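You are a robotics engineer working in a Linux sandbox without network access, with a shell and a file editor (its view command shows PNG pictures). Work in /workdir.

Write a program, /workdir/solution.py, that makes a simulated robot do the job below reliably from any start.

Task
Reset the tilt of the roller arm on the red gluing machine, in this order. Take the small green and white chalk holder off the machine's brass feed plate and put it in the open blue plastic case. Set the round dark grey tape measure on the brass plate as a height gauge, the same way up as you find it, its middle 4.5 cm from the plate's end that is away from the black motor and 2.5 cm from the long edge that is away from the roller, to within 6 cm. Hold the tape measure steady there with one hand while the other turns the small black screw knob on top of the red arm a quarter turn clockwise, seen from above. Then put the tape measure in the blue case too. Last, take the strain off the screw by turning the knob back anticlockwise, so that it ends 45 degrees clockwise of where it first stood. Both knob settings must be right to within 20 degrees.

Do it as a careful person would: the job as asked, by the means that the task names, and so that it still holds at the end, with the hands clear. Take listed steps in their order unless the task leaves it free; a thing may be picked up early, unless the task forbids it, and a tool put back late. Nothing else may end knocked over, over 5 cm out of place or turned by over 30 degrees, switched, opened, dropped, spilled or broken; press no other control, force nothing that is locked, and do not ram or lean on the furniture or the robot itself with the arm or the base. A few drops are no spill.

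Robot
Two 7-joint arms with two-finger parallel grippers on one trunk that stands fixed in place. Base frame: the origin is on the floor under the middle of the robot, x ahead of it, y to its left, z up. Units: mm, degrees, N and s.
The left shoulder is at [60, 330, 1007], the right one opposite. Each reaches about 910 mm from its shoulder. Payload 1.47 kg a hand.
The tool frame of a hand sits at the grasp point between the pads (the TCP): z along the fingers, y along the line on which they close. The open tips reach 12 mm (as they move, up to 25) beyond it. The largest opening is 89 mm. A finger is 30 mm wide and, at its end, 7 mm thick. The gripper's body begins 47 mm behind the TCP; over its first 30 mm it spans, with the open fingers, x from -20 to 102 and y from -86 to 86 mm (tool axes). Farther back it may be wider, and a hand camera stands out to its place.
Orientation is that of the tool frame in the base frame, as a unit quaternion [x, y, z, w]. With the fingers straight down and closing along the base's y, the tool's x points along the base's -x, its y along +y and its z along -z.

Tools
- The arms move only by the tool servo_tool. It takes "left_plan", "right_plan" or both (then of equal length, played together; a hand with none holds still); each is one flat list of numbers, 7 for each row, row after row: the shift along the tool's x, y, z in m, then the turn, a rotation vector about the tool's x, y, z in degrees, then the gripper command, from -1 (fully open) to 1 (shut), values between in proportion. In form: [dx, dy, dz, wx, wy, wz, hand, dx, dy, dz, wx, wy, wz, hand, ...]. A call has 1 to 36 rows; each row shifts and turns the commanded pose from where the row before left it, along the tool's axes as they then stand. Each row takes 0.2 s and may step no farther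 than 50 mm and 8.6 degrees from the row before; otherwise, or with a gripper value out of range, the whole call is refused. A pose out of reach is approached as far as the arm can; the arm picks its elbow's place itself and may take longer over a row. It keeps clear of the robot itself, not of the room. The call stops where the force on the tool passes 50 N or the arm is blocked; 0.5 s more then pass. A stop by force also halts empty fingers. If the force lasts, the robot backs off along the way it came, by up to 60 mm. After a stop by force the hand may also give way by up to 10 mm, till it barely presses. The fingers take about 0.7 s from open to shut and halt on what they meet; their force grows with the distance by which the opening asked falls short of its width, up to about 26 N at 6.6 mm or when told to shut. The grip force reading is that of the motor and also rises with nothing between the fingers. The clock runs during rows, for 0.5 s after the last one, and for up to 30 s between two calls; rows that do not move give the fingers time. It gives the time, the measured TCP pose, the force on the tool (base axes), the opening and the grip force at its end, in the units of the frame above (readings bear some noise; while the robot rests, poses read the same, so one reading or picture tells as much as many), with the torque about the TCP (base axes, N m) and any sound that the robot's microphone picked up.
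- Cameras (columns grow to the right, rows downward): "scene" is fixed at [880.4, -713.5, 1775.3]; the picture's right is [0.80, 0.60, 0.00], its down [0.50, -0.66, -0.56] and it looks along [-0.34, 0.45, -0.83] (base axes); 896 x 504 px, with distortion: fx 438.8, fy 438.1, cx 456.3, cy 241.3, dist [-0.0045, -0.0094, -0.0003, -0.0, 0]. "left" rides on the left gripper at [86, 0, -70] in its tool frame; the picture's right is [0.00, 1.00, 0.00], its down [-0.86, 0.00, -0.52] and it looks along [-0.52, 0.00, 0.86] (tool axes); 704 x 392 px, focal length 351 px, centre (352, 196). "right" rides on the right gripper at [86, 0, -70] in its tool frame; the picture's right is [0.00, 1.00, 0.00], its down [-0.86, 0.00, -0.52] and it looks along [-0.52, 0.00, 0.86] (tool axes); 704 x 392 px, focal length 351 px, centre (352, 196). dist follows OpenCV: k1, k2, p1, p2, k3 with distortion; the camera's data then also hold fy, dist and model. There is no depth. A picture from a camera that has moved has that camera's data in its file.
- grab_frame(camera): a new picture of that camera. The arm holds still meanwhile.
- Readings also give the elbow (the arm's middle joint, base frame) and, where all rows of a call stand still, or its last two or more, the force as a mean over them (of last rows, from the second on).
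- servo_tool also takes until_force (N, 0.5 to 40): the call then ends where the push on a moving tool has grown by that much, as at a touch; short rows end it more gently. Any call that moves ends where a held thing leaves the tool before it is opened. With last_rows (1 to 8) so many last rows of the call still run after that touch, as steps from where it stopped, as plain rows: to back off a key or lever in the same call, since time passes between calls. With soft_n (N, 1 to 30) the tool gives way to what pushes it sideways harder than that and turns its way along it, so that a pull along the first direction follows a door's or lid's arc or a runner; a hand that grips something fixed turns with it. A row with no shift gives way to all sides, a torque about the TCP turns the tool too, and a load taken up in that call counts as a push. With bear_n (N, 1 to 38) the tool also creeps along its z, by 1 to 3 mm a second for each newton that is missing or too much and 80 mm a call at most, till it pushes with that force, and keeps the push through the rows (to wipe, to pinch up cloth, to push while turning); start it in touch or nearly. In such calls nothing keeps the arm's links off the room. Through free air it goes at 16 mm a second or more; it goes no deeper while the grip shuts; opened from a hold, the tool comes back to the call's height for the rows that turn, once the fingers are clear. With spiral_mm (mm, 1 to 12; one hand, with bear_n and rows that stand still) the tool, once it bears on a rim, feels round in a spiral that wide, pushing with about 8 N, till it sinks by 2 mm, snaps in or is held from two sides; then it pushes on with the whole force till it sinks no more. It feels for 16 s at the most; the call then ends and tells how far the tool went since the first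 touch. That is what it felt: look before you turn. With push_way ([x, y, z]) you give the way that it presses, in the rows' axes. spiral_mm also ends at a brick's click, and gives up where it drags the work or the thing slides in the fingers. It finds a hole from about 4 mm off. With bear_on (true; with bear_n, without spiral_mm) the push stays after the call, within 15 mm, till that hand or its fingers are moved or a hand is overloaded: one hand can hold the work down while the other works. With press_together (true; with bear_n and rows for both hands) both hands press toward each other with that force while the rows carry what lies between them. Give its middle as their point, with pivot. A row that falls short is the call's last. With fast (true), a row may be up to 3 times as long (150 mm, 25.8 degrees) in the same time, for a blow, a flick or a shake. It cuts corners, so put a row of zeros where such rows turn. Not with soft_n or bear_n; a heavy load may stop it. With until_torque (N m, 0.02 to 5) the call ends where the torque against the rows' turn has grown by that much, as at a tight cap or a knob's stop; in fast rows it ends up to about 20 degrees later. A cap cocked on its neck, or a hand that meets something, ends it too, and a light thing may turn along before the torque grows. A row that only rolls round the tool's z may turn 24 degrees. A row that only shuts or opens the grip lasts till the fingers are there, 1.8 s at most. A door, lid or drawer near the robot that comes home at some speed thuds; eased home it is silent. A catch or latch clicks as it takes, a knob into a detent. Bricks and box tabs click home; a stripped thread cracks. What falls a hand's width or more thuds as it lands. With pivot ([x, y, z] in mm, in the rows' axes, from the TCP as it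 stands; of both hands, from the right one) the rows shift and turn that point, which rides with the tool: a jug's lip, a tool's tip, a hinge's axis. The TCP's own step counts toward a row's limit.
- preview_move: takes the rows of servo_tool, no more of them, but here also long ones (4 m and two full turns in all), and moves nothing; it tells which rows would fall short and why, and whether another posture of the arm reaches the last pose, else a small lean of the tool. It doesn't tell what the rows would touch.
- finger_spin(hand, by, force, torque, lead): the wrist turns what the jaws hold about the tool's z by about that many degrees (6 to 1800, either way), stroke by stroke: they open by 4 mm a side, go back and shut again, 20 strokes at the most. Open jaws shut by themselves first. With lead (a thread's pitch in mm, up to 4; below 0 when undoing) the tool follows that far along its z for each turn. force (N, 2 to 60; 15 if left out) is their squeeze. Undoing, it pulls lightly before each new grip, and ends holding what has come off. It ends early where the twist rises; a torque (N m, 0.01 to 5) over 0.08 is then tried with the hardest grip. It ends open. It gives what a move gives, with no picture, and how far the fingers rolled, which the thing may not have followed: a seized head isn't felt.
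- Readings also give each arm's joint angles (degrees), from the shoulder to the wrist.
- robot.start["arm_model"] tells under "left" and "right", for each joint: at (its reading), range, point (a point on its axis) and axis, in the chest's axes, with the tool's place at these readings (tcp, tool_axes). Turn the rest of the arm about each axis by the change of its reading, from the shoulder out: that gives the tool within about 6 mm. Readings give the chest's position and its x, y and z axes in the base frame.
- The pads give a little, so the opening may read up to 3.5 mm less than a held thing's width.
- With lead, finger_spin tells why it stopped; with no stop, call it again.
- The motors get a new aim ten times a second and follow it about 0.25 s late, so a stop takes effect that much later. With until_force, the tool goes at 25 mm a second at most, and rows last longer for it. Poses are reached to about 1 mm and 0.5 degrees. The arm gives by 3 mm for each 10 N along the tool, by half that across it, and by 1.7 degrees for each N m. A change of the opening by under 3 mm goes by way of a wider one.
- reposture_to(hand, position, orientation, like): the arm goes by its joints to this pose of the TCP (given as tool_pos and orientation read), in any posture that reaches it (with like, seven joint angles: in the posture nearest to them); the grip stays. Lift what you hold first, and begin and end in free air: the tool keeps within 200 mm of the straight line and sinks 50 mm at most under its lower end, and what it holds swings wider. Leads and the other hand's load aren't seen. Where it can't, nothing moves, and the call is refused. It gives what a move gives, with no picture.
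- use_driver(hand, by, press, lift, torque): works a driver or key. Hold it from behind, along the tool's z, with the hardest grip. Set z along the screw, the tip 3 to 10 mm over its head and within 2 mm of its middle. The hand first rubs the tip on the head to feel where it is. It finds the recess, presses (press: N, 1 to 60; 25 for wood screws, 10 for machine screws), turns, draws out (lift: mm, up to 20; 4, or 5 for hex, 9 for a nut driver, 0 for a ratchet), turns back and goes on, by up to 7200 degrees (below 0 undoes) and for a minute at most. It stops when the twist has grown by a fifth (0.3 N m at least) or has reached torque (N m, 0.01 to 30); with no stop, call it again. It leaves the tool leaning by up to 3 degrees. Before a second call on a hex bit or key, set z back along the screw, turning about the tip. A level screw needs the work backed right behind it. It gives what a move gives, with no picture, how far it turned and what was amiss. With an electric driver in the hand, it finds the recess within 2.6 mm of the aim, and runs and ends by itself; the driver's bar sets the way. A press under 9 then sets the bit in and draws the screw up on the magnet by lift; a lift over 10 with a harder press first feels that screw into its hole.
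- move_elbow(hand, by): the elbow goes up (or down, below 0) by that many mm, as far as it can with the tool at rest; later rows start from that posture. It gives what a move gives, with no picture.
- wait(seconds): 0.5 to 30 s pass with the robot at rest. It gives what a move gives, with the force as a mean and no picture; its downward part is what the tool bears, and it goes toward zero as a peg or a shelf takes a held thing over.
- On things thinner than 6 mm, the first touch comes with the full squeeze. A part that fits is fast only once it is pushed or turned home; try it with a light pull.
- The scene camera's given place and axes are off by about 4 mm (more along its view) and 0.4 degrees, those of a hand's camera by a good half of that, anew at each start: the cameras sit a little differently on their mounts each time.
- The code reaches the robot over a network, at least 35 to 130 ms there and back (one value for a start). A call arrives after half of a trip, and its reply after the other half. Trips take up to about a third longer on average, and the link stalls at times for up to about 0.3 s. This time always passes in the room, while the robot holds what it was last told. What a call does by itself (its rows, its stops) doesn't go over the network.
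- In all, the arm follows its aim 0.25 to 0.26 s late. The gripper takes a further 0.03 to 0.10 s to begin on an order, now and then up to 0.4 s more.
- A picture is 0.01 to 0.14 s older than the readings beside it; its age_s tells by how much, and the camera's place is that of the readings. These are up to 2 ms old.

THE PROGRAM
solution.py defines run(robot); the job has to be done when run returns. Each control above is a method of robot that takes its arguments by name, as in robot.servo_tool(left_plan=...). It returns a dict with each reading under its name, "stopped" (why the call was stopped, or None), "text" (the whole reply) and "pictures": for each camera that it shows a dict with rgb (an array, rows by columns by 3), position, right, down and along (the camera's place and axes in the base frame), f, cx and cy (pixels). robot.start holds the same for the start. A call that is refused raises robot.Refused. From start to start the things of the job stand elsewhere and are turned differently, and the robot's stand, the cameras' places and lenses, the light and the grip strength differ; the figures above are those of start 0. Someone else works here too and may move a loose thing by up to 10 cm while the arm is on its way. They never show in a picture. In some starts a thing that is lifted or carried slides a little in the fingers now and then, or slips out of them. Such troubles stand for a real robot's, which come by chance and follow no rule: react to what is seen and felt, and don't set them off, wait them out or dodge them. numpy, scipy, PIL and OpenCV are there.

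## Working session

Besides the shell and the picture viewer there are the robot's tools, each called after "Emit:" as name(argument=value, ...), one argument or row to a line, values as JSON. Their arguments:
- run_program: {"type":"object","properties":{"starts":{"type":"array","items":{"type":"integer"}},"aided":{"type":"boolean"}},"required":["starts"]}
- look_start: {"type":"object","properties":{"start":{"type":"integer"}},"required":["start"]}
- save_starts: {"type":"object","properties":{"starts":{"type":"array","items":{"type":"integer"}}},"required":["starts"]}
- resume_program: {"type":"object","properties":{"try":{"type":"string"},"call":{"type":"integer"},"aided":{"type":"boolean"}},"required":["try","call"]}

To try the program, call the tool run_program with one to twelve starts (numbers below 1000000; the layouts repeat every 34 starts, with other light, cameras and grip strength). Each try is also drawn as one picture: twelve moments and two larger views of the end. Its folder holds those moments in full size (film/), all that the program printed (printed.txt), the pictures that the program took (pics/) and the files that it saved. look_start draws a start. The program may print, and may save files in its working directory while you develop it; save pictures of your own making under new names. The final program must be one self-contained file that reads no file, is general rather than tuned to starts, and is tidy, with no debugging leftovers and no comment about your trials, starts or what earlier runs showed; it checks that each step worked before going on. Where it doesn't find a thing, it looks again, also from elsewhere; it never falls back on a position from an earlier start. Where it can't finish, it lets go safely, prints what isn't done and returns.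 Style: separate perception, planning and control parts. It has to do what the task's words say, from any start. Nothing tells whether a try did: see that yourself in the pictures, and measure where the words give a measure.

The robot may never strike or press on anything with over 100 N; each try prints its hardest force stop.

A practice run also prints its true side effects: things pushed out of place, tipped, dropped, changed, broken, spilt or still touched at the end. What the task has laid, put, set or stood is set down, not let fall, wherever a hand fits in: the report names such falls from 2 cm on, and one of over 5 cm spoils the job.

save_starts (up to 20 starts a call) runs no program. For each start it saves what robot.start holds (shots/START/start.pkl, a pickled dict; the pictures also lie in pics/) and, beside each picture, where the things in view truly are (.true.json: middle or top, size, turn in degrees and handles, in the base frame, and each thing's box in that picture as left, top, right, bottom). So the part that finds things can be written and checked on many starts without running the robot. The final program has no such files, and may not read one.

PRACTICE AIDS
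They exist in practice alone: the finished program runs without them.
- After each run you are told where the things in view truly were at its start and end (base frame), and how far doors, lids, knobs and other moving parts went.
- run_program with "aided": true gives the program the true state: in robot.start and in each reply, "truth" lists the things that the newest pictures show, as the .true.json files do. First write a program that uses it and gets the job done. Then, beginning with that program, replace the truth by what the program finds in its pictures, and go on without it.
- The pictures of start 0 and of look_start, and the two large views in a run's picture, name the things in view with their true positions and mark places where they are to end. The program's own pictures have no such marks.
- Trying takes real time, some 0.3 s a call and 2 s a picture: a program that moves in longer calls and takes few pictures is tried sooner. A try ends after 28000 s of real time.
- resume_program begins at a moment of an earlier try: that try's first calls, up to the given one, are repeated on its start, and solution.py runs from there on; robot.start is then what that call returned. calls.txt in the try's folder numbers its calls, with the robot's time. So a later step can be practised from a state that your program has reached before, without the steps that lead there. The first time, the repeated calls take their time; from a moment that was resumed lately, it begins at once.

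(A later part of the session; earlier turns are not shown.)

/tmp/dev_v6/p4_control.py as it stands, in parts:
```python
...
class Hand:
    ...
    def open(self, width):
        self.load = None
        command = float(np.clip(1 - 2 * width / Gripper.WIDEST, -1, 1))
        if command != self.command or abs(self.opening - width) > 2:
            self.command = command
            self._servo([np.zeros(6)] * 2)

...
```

Emit:
run_program(
  starts=[112,113,114,115,116,117,118,119,120,121,122,123],
  aided=false,
)

```text
start 112: the program ran to its end; ended at 345 s after 212 calls; force stops 0; side effects: none; picture: runs/035_start112/film.png
truly, at the start (base frame, mm): chalk holder middle [816.0, -455.0, 887.0], turned -45.0 degrees; blue case top [535.0, -15.0, 724.0], turned -48.0 degrees; tape measure middle [407.0, -131.0, 753.0], turned -169.0 degrees; brass feed plate top [779.0, -416.0, 881.0], turned -135.0 degrees; roller gap knob middle [883.0, -554.0, 963.0], turned to -0.0 degrees (shut -180.0, open 540.0)
truly, at the end (base frame, mm): chalk holder middle [509.0, -12.0, 729.0], turned 74.0 degrees; blue case top [535.0, -15.0, 724.0], turned -48.0 degrees; tape measure middle [561.0, -27.0, 757.0], turned -139.0 degrees; brass feed plate top [779.0, -416.0, 881.0], turned -135.0 degrees; roller gap knob middle [883.0, -554.0, 963.0], turned to 43.2 degrees (shut -180.0, open 540.0)
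truly, parts that move: roller gap knob turns from -180 (shut) to 540 (open) degrees: -0 at the start, -0 to 88.5 on the way, 43.2 at the end; pressure roller turns from 0 (shut) to 360 (open) degrees: 0 at the start, 0 to 0 on the way, 0 at the end; gap screw slides from -3 (shut) to 7 (open) mm: -0 at the start, -0 to 1 on the way, 0.5 at the end; glue roller turns from 0 (shut) to 360 (open) degrees: 0 at the start, 0 to 0 on the way, 0 at the end; glue valve turns from 65 (shut) to 0 (open) degrees: 65 at the start, 65 to 65 on the way, 65 at the end; pressure arm turns from 0 (shut) to 14 (open) degrees: -0 at the start, -0 to 0.5 on the way, 0.2 at the end
The job is done.

start 113: the program ran to its end; ended at 372 s after 222 calls; force stops 0; side effects: none; picture: runs/035_start113/film.png
truly, at the start (base frame, mm): chalk holder middle [756.0, -410.0, 887.0], turned -11.0 degrees; blue case top [439.0, -16.0, 724.0], turned -4.0 degrees; tape measure middle [564.0, -137.0, 753.0], turned -112.0 degrees; brass feed plate top [779.0, -416.0, 881.0], turned -135.0 degrees; roller gap knob middle [883.0, -554.0, 963.0], turned to -0.0 degrees (shut -180.0, open 540.0)
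truly, at the end (base frame, mm): blue case top [439.0, -16.0, 724.0], turned -4.0 degrees; tape measure middle [442.0, -30.0, 757.0], turned -144.0 degrees; brass feed plate top [779.0, -416.0, 881.0], turned -135.0 degrees; roller gap knob middle [883.0, -554.0, 963.0], turned to 43.0 degrees (shut -180.0, open 540.0)
truly, parts that move: roller gap knob turns from -180 (shut) to 540 (open) degrees: -0 at the start, -0 to 86.5 on the way, 43 at the end; pressure roller turns from 0 (shut) to 360 (open) degrees: 0 at the start, 0 to 0 on the way, 0 at the end; gap screw slides from -3 (shut) to 7 (open) mm: -0 at the start, -0 to -0 on the way, -0 at the end; glue roller turns from 0 (shut) to 360 (open) degrees: 0 at the start, 0 to 0 on the way, 0 at the end; glue valve turns from 65 (shut) to 0 (open) degrees: 65 at the start, 65 to 65 on the way, 65 at the end; pressure arm turns from 0 (shut) to 14 (open) degrees: -0 at the start, -0 to 0.5 on the way, 0.2 at the end
The job is done.

start 114: the program ran to its end; ended at 448 s after 260 calls; force stops 0; side effects: none; picture: runs/035_start114/film.png
truly, at the start (base frame, mm): chalk holder middle [838.0, -325.0, 884.0], turned -45.0 degrees; blue case top [659.0, 79.0, 724.0], turned 6.0 degrees; tape measure middle [392.0, -83.0, 753.0], turned -138.0 degrees; brass feed plate top [779.0, -416.0, 881.0], turned -135.0 degrees; roller gap knob middle [883.0, -554.0, 963.0], turned to -0.0 degrees (shut -180.0, open 540.0)
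truly, at the end (base frame, mm): chalk holder middle [660.0, 51.0, 729.0], turned -7.0 degrees; blue case top [659.0, 79.0, 724.0], turned 6.0 degrees; tape measure middle [652.0, 107.0, 757.0], turned -164.0 degrees; brass feed plate top [779.0, -416.0, 881.0], turned -135.0 degrees; roller gap knob middle [883.0, -554.0, 963.0], turned to 42.1 degrees (shut -180.0, open 540.0)
truly, parts that move: roller gap knob turns from -180 (shut) to 540 (open) degrees: -0 at the start, -0.3 to 87.3 on the way, 42.1 at the end; pressure roller turns from 0 (shut) to 360 (open) degrees: 0 at the start, 0 to 0 on the way, -0 at the end; gap screw slides from -3 (shut) to 7 (open) mm: -0 at the start, -0 to -0 on the way, -0 at the end; glue roller turns from 0 (shut) to 360 (open) degrees: 0 at the start, 0 to 0 on the way, 0 at the end; glue valve turns from 65 (shut) to 0 (open) degrees: 65 at the start, 65 to 65 on the way, 65 at the end; pressure arm turns from 0 (shut) to 14 (open) degrees: -0 at the start, -0 to 0.5 on the way, 0.2 at the end
Trouble: the tape measure slipped out of the fingers
The job is done.

start 115: the program ran to its end; ended at 399 s after 231 calls; force stops 0; side effects: none; picture: runs/035_start115/film.png
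truly, at the start (base frame, mm): chalk holder middle [764.0, -375.0, 887.0], turned 126.0 degrees; blue case top [573.0, 111.0, 724.0], turned 22.0 degrees; tape measure middle [449.0, -198.0, 753.0], turned 48.0 degrees; brass feed plate top [779.0, -416.0, 881.0], turned -135.0 degrees; roller gap knob middle [883.0, -554.0, 963.0], turned to -0.0 degrees (shut -180.0, open 540.0)
truly, at the end (base frame, mm): chalk holder middle [555.0, 128.0, 729.0], turned -138.0 degrees; blue case top [573.0, 111.0, 724.0], turned 21.0 degrees; tape measure middle [579.0, 89.0, 757.0], turned 42.0 degrees; brass feed plate top [779.0, -416.0, 881.0], turned -135.0 degrees; roller gap knob middle [883.0, -554.0, 963.0], turned to 45.6 degrees (shut -180.0, open 540.0)
truly, parts that move: roller gap knob turns from -180 (shut) to 540 (open) degrees: -0 at the start, -0 to 89 on the way, 45.6 at the end; pressure roller turns from 0 (shut) to 360 (open) degrees: 0 at the start, 0 to 0 on the way, 0 at the end; gap screw slides from -3 (shut) to 7 (open) mm: -0 at the start, -0 to 1 on the way, 0.5 at the end; glue roller turns from 0 (shut) to 360 (open) degrees: 0 at the start, 0 to 0 on the way, 0 at the end; glue valve turns from 65 (shut) to 0 (open) degrees: 65 at the start, 65 to 65 on the way, 65 at the end; pressure arm turns from 0 (shut) to 14 (open) degrees: -0 at the start, -0 to 0.5 on the way, 0.3 at the end
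The job is done.

start 116: the program ran to its end; ended at 384 s after 219 calls; force stops 0; side effects: none; picture: runs/035_start116/film.png
truly, at the start (base frame, mm): chalk holder middle [775.0, -401.0, 887.0], turned 105.0 degrees; blue case top [699.0, 70.0, 724.0], turned -162.0 degrees; tape measure middle [419.0, -34.0, 753.0], turned 170.0 degrees; brass feed plate top [779.0, -416.0, 881.0], turned -135.0 degrees; roller gap knob middle [883.0, -554.0, 963.0], turned to -0.0 degrees (shut -180.0, open 540.0)
truly, at the end (base frame, mm): chalk holder middle [683.0, 93.0, 729.0], turned 177.0 degrees; blue case top [699.0, 70.0, 724.0], turned -162.0 degrees; tape measure middle [707.0, 45.0, 757.0], turned -152.0 degrees; brass feed plate top [779.0, -416.0, 881.0], turned -135.0 degrees; roller gap knob middle [883.0, -554.0, 963.0], turned to 43.3 degrees (shut -180.0, open 540.0)
truly, parts that move: roller gap knob turns from -180 (shut) to 540 (open) degrees: -0 at the start, -0 to 87.3 on the way, 43.3 at the end; pressure roller turns from 0 (shut) to 360 (open) degrees: 0 at the start, 0 to 0 on the way, -0 at the end; gap screw slides from -3 (shut) to 7 (open) mm: -0 at the start, -0 to 1 on the way, 0.5 at the end; glue roller turns from 0 (shut) to 360 (open) degrees: 0 at the start, 0 to 0 on the way, 0 at the end; glue valve turns from 65 (shut) to 0 (open) degrees: 65 at the start, 65 to 65 on the way, 65 at the end; pressure arm turns from 0 (shut) to 14 (open) degrees: -0 at the start, -0 to 0.5 on the way, 0.2 at the end
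The job is done.

start 117: the program ran to its end; ended at 390 s after 231 calls; force stops 0; side effects: none; picture: runs/035_start117/film.png
truly, at the start (base frame, mm): chalk holder middle [750.0, -394.0, 887.0], turned -142.0 degrees; blue case top [506.0, -35.0, 724.0], turned -128.0 degrees; tape measure middle [325.0, -126.0, 753.0], turned -55.0 degrees; brass feed plate top [779.0, -416.0, 881.0], turned -135.0 degrees; roller gap knob middle [883.0, -554.0, 963.0], turned to -0.0 degrees (shut -180.0, open 540.0)
truly, at the end (base frame, mm): chalk holder middle [515.0, -55.0, 729.0], turned -148.0 degrees; blue case top [506.0, -35.0, 724.0], turned -128.0 degrees; tape measure middle [485.0, -23.0, 757.0], turned -148.0 degrees; brass feed plate top [779.0, -416.0, 881.0], turned -135.0 degrees; roller gap knob middle [883.0, -554.0, 963.0], turned to 43.6 degrees (shut -180.0, open 540.0); size 43 right insole middle [517.0, -680.0, 888.0]
truly, parts that move: roller gap knob turns from -180 (shut) to 540 (open) degrees: -0 at the start, -0.2 to 88.9 on the way, 43.6 at the end; pressure roller turns from 0 (shut) to 360 (open) degrees: 0 at the start, 0 to 0 on the way, -0 at the end; gap screw slides from -3 (shut) to 7 (open) mm: -0 at the start, -0 to 1 on the way, 0.5 at the end; glue roller turns from 0 (shut) to 360 (open) degrees: 0 at the start, 0 to 0 on the way, 0 at the end; glue valve turns from 65 (shut) to 0 (open) degrees: 65 at the start, 65 to 65 on the way, 65 at the end; pressure arm turns from 0 (shut) to 14 (open) degrees: -0 at the start, -0 to 0.5 on the way, 0.2 at the end
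Trouble: the chalk holder does not show where it was seen
The job is done.

start 118: the program ran to its end; ended at 368 s after 223 calls; force stops 0; side effects: none; picture: runs/035_start118/film.png
truly, at the start (base frame, mm): chalk holder middle [837.0, -326.0, 884.0], turned -45.0 degrees; blue case top [548.0, -40.0, 724.0], turned -112.0 degrees; tape measure middle [338.0, -151.0, 753.0], turned -6.0 degrees; brass feed plate top [779.0, -416.0, 881.0], turned -135.0 degrees; roller gap knob middle [883.0, -554.0, 963.0], turned to -0.0 degrees (shut -180.0, open 540.0)
truly, at the end (base frame, mm): chalk holder middle [524.0, -22.0, 729.0], turned 95.0 degrees; blue case top [548.0, -40.0, 724.0], turned -112.0 degrees; tape measure middle [571.0, -56.0, 757.0], turned 57.0 degrees; roller gap knob middle [883.0, -554.0, 963.0], turned to 43.5 degrees (shut -180.0, open 540.0)
truly, parts that move: roller gap knob turns from -180 (shut) to 540 (open) degrees: -0 at the start, -0 to 88 on the way, 43.5 at the end; pressure roller turns from 0 (shut) to 360 (open) degrees: 0 at the start, 0 to 0 on the way, -0 at the end; gap screw slides from -3 (shut) to 7 (open) mm: -0 at the start, -0 to 1 on the way, 0.5 at the end; glue roller turns from 0 (shut) to 360 (open) degrees: 0 at the start, 0 to 0 on the way, 0 at the end; glue valve turns from 65 (shut) to 0 (open) degrees: 65 at the start, 65 to 65 on the way, 65 at the end; pressure arm turns from 0 (shut) to 14 (open) degrees: -0 at the start, -0 to 0.5 on the way, 0.2 at the end
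The job is done.

start 119: the program ran to its end; ended at 360 s after 214 calls; force stops 0; side effects: none; picture: runs/035_start119/film.png
truly, at the start (base frame, mm): chalk holder middle [819.0, -459.0, 887.0], turned 112.0 degrees; blue case top [516.0, -65.0, 724.0], turned -113.0 degrees; tape measure middle [371.0, -124.0, 753.0], turned 136.0 degrees; brass feed plate top [779.0, -416.0, 881.0], turned -135.0 degrees; roller gap knob middle [883.0, -554.0, 963.0], turned to -0.0 degrees (shut -180.0, open 540.0)
truly, at the end (base frame, mm): chalk holder middle [496.0, -46.0, 729.0], turned -151.0 degrees; blue case top [517.0, -65.0, 724.0], turned -113.0 degrees; tape measure middle [529.0, -74.0, 757.0], turned -153.0 degrees; roller gap knob middle [883.0, -554.0, 963.0], turned to 45.0 degrees (shut -180.0, open 540.0)
truly, parts that move: roller gap knob turns from -180 (shut) to 540 (open) degrees: -0 at the start, -0.1 to 89.4 on the way, 45 at the end; pressure roller turns from 0 (shut) to 360 (open) degrees: 0 at the start, 0 to 0 on the way, 0 at the end; gap screw slides from -3 (shut) to 7 (open) mm: -0 at the start, -0 to 1 on the way, 0.5 at the end; glue roller turns from 0 (shut) to 360 (open) degrees: 0 at the start, 0 to 0 on the way, 0 at the end; glue valve turns from 65 (shut) to 0 (open) degrees: 65 at the start, 65 to 65 on the way, 65 at the end; pressure arm turns from 0 (shut) to 14 (open) degrees: -0 at the start, -0 to 0.5 on the way, 0.3 at the end
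The job is done.

start 120: the program ran to its end; ended at 357 s after 213 calls; force stops 0; side effects: none; picture: runs/035_start120/film.png
truly, at the start (base frame, mm): chalk holder middle [728.0, -440.0, 887.0], turned -56.0 degrees; blue case top [651.0, 88.0, 724.0], turned -100.0 degrees; tape measure middle [420.0, -103.0, 753.0], turned 77.0 degrees; brass feed plate top [743.0, -452.0, 881.0], turned -135.0 degrees; roller gap knob middle [847.0, -590.0, 963.0], turned to -0.0 degrees (shut -180.0, open 540.0)
truly, at the end (base frame, mm): chalk holder middle [671.0, 102.0, 729.0], turned -39.0 degrees; blue case top [651.0, 88.0, 724.0], turned -100.0 degrees; tape measure middle [632.0, 66.0, 757.0], turned -10.0 degrees; brass feed plate top [743.0, -452.0, 881.0], turned -135.0 degrees; roller gap knob middle [847.0, -589.0, 963.0], turned to 45.3 degrees (shut -180.0, open 540.0)
truly, parts that move: roller gap knob turns from -180 (shut) to 540 (open) degrees: -0 at the start, -0 to 89.5 on the way, 45.3 at the end; pressure roller turns from 0 (shut) to 360 (open) degrees: 0 at the start, 0 to 0 on the way, 0 at the end; gap screw slides from -3 (shut) to 7 (open) mm: -0 at the start, -0 to 1 on the way, 0.5 at the end; glue roller turns from 0 (shut) to 360 (open) degrees: 0 at the start, 0 to 0 on the way, 0 at the end; glue valve turns from 65 (shut) to 0 (open) degrees: 65 at the start, 65 to 65 on the way, 65 at the end; pressure arm turns from 0 (shut) to 14 (open) degrees: -0 at the start, -0 to 0.5 on the way, 0.3 at the end; gluer switch turns from -45 (shut) to 45 (open) degrees: -45 at the start, -45 to -45 on the way, -45 at the end
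The job is done.

start 121: the program ran to its end; ended at 371 s after 226 calls; force stops 0; side effects: none; picture: runs/035_start121/film.png
truly, at the start (base frame, mm): chalk holder middle [785.0, -493.0, 887.0], turned -54.0 degrees; blue case top [626.0, 127.0, 724.0], turned 63.0 degrees; tape measure middle [632.0, -85.0, 753.0], turned -11.0 degrees; brass feed plate top [743.0, -452.0, 881.0], turned -135.0 degrees; roller gap knob middle [847.0, -590.0, 963.0], turned to -0.0 degrees (shut -180.0, open 540.0)
truly, at the end (base frame, mm): chalk holder middle [611.0, 141.0, 729.0], turned 33.0 degrees; blue case top [626.0, 127.0, 724.0], turned 63.0 degrees; tape measure middle [645.0, 112.0, 757.0], turned 43.0 degrees; brass feed plate top [743.0, -452.0, 881.0], turned -135.0 degrees; roller gap knob middle [847.0, -589.0, 963.0], turned to 44.4 degrees (shut -180.0, open 540.0)
truly, parts that move: roller gap knob turns from -180 (shut) to 540 (open) degrees: -0 at the start, -0 to 89.9 on the way, 44.4 at the end; pressure roller turns from 0 (shut) to 360 (open) degrees: 0 at the start, 0 to 0 on the way, 0 at the end; gap screw slides from -3 (shut) to 7 (open) mm: -0 at the start, -0 to 1 on the way, 0.5 at the end; glue roller turns from 0 (shut) to 360 (open) degrees: 0 at the start, 0 to 0 on the way, 0 at the end; glue valve turns from 65 (shut) to 0 (open) degrees: 65 at the start, 65 to 65 on the way, 65 at the end; pressure arm turns from 0 (shut) to 14 (open) degrees: -0 at the start, -0 to 0.5 on the way, 0.2 at the end
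The job is done.

start 122: the program ran to its end; ended at 169 s after 88 calls; force stops 0; side effects: none; picture: runs/035_start122/film.png
truly, at the start (base frame, mm): chalk holder middle [857.0, -507.0, 887.0], turned -123.0 degrees; blue case top [689.0, 102.0, 724.0], turned 138.0 degrees; tape measure middle [357.0, -147.0, 753.0], turned 9.0 degrees; brass feed plate top [814.0, -452.0, 881.0], turned -135.0 degrees; roller gap knob middle [918.0, -590.0, 963.0], turned to -0.0 degrees (shut -180.0, open 540.0)
truly, at the end (base frame, mm): chalk holder middle [708.0, 119.0, 729.0], turned 164.0 degrees; blue case top [689.0, 102.0, 724.0], turned 138.0 degrees; tape measure middle [772.0, -428.0, 915.0], turned -47.0 degrees; brass feed plate top [814.0, -452.0, 881.0], turned -135.0 degrees; roller gap knob middle [918.0, -590.0, 963.0], turned to -0.0 degrees (shut -180.0, open 540.0)
truly, parts that move: roller gap knob turns from -180 (shut) to 540 (open) degrees: -0 at the start, -0 to -0 on the way, -0 at the end; pressure roller turns from 0 (shut) to 360 (open) degrees: 0 at the start, 0 to 0 on the way, 0 at the end; glue roller turns from 0 (shut) to 360 (open) degrees: 0 at the start, 0 to 0 on the way, 0 at the end; gap screw slides from -3 (shut) to 7 (open) mm: -0 at the start, -0 to -0 on the way, -0 at the end; glue valve turns from 65 (shut) to 0 (open) degrees: 65 at the start, 65 to 65 on the way, 65 at the end; pressure arm turns from 0 (shut) to 14 (open) degrees: -0 at the start, -0 to -0 on the way, -0 at the end
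Trouble: the left arm is too short to hold the tape measure on the plate
Not done: hold the tape measure and turn the knob a quarter turn clockwise; let go of the tape measure; put the tape measure in the case; turn the knob back to 45 degrees; see that both things still lie in the case; leave the case where it stood

start 123: the program ran to its end; ended at 360 s after 215 calls; force stops 0; side effects: none; picture: runs/035_start123/film.png
truly, at the start (base frame, mm): chalk holder middle [814.0, -438.0, 887.0], turned 160.0 degrees; blue case top [586.0, -85.0, 724.0], turned 11.0 degrees; tape measure middle [501.0, 12.0, 753.0], turned -138.0 degrees; brass feed plate top [779.0, -416.0, 881.0], turned -135.0 degrees; roller gap knob middle [883.0, -554.0, 963.0], turned to -0.0 degrees (shut -180.0, open 540.0)
truly, at the end (base frame, mm): chalk holder middle [595.0, -103.0, 729.0], turned -149.0 degrees; blue case top [586.0, -85.0, 724.0], turned 11.0 degrees; tape measure middle [576.0, -58.0, 757.0], turned -158.0 degrees; brass feed plate top [779.0, -416.0, 881.0], turned -135.0 degrees; roller gap knob middle [883.0, -554.0, 963.0], turned to 44.4 degrees (shut -180.0, open 540.0)
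truly, parts that move: roller gap knob turns from -180 (shut) to 540 (open) degrees: -0 at the start, -0 to 88.7 on the way, 44.4 at the end; pressure roller turns from 0 (shut) to 360 (open) degrees: 0 at the start, 0 to 0 on the way, 0 at the end; gap screw slides from -3 (shut) to 7 (open) mm: -0 at the start, -0 to 1 on the way, 0.5 at the end; glue roller turns from 0 (shut) to 360 (open) degrees: 0 at the start, 0 to 0 on the way, 0 at the end; glue valve turns from 65 (shut) to 0 (open) degrees: 65 at the start, 65 to 65 on the way, 65 at the end; pressure arm turns from 0 (shut) to 14 (open) degrees: -0 at the start, -0 to 0.5 on the way, 0.3 at the end
The job is done.
```

```bash
cd /workdir && md5sum solution.py && ls runs | tail -15 && ls runs/035_start113 runs/035_start113/pics | tail -40
```

```text
4c62881552b8ac556657335b0e239739  solution.py
034_start102
034_start108
034_start68
035_start112
035_start113
035_start114
035_start115
035_start116
035_start117
035_start118
035_start119
035_start120
035_start121
035_start122
035_start123
095_right.json
095_right.png
099_right.json
099_right.png
105_right.json
105_right.png
118_right.json
118_right.png
121_right.json
121_right.png
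148_right.json
148_right.png
166_right.json
166_right.png
181_right.json
181_right.png
190_right.json
190_right.png
192_right.json
192_right.png
195_right.json
195_right.png
201_right.json
201_right.png
206_right.json
206_right.png
209_right.json
209_right.png
218_right.json
218_right.png
221_right.json
221_right.png
236_right.json
236_right.png
251_right.json
251_right.png
253_right.json
253_right.png
256_right.json
256_right.png
```

View /workdir/runs/035_start113/film.png

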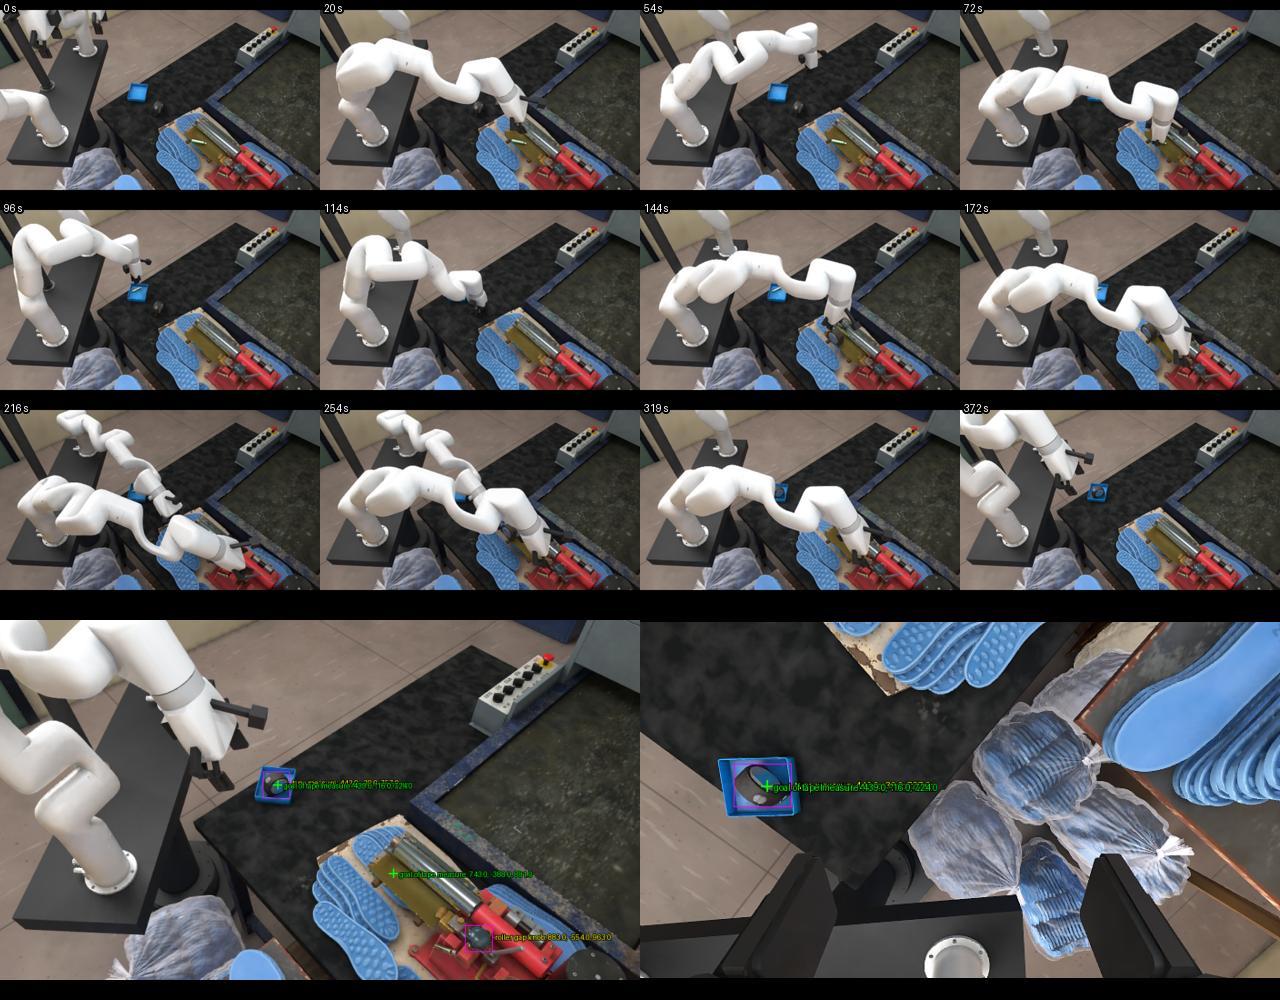

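```bash
cd /workdir && cat runs/035_start113/printed.txt | tail -20; ls runs/035_start113 runs/035_start113/film; ls runs/035_start113/pics | grep png | tr '\n' ' '; tail -30 runs/035_start113/calls.txt | cut -c1-150
```

```text
The job is done.
runs/035_start113:
calls.txt
film
film.png
pics
printed.txt
solution.py

runs/035_start113/film:
00_0s.png
01_20s.png
02_54s.png
03_72s.png
04_96s.png
05_114s.png
06_144s.png
07_172s.png
08_216s.png
09_254s.png
10_319s.png
11_372s.png
000_left.png 000_right.png 000_scene.png 005_right.png 008_right.png 010_right.png 014_right.png 016_right.png 019_right.png 021_right.png 035_right.png 039_right.png 045_right.png 051_right.png 054_right.png 065_right.png 068_right.png 071_right.png 076_right.png 091_right.png 095_right.png 099_right.png 105_right.png 118_right.png 121_right.png 148_right.png 166_right.png 181_right.png 190_right.png 192_right.png 195_right.png 201_right.png 206_right.png 209_right.png 218_right.png 221_right.png 236_right.png 251_right.png 253_right.png 256_right.png 193 330.2 s servo_tool
194 332.5 s servo_tool
195 334.2 s servo_tool
196 336.0 s servo_tool
197 336.9 s move_elbow
198 338.4 s servo_tool
199 339.6 s servo_tool
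200 339.7 s grab_frame
201 341.0 s servo_tool
202 342.4 s servo_tool
203 343.6 s servo_tool
204 344.4 s servo_tool
205 345.3 s servo_tool
206 347.9 s servo_tool
207 349.5 s servo_tool
208 351.5 s servo_tool
209 353.1 s servo_tool
210 355.0 s servo_tool
211 355.9 s move_elbow
212 357.5 s servo_tool
213 358.7 s servo_tool
214 358.8 s grab_frame
215 363.8 s servo_tool
216 363.9 s grab_frame
217 365.2 s move_elbow
218 366.3 s servo_tool
219 366.5 s grab_frame
220 367.9 s move_elbow
221 371.1 s servo_tool
222 371.9 s servo_tool
```

```bash
cd /workdir && python -c "
from PIL import Image
fs=['065','068','071','209','218','221','251','253','256']
W=Image.new('RGB',(704*3,392*3))
for i,f in enumerate(fs):
    W.paste(Image.open(f'runs/035_start113/pics/{f}_right.png').convert('RGB'),((i%3)*704,(i//3)*392))
W.save('/tmp/m113.png')
"
```

```text
(no output)
```

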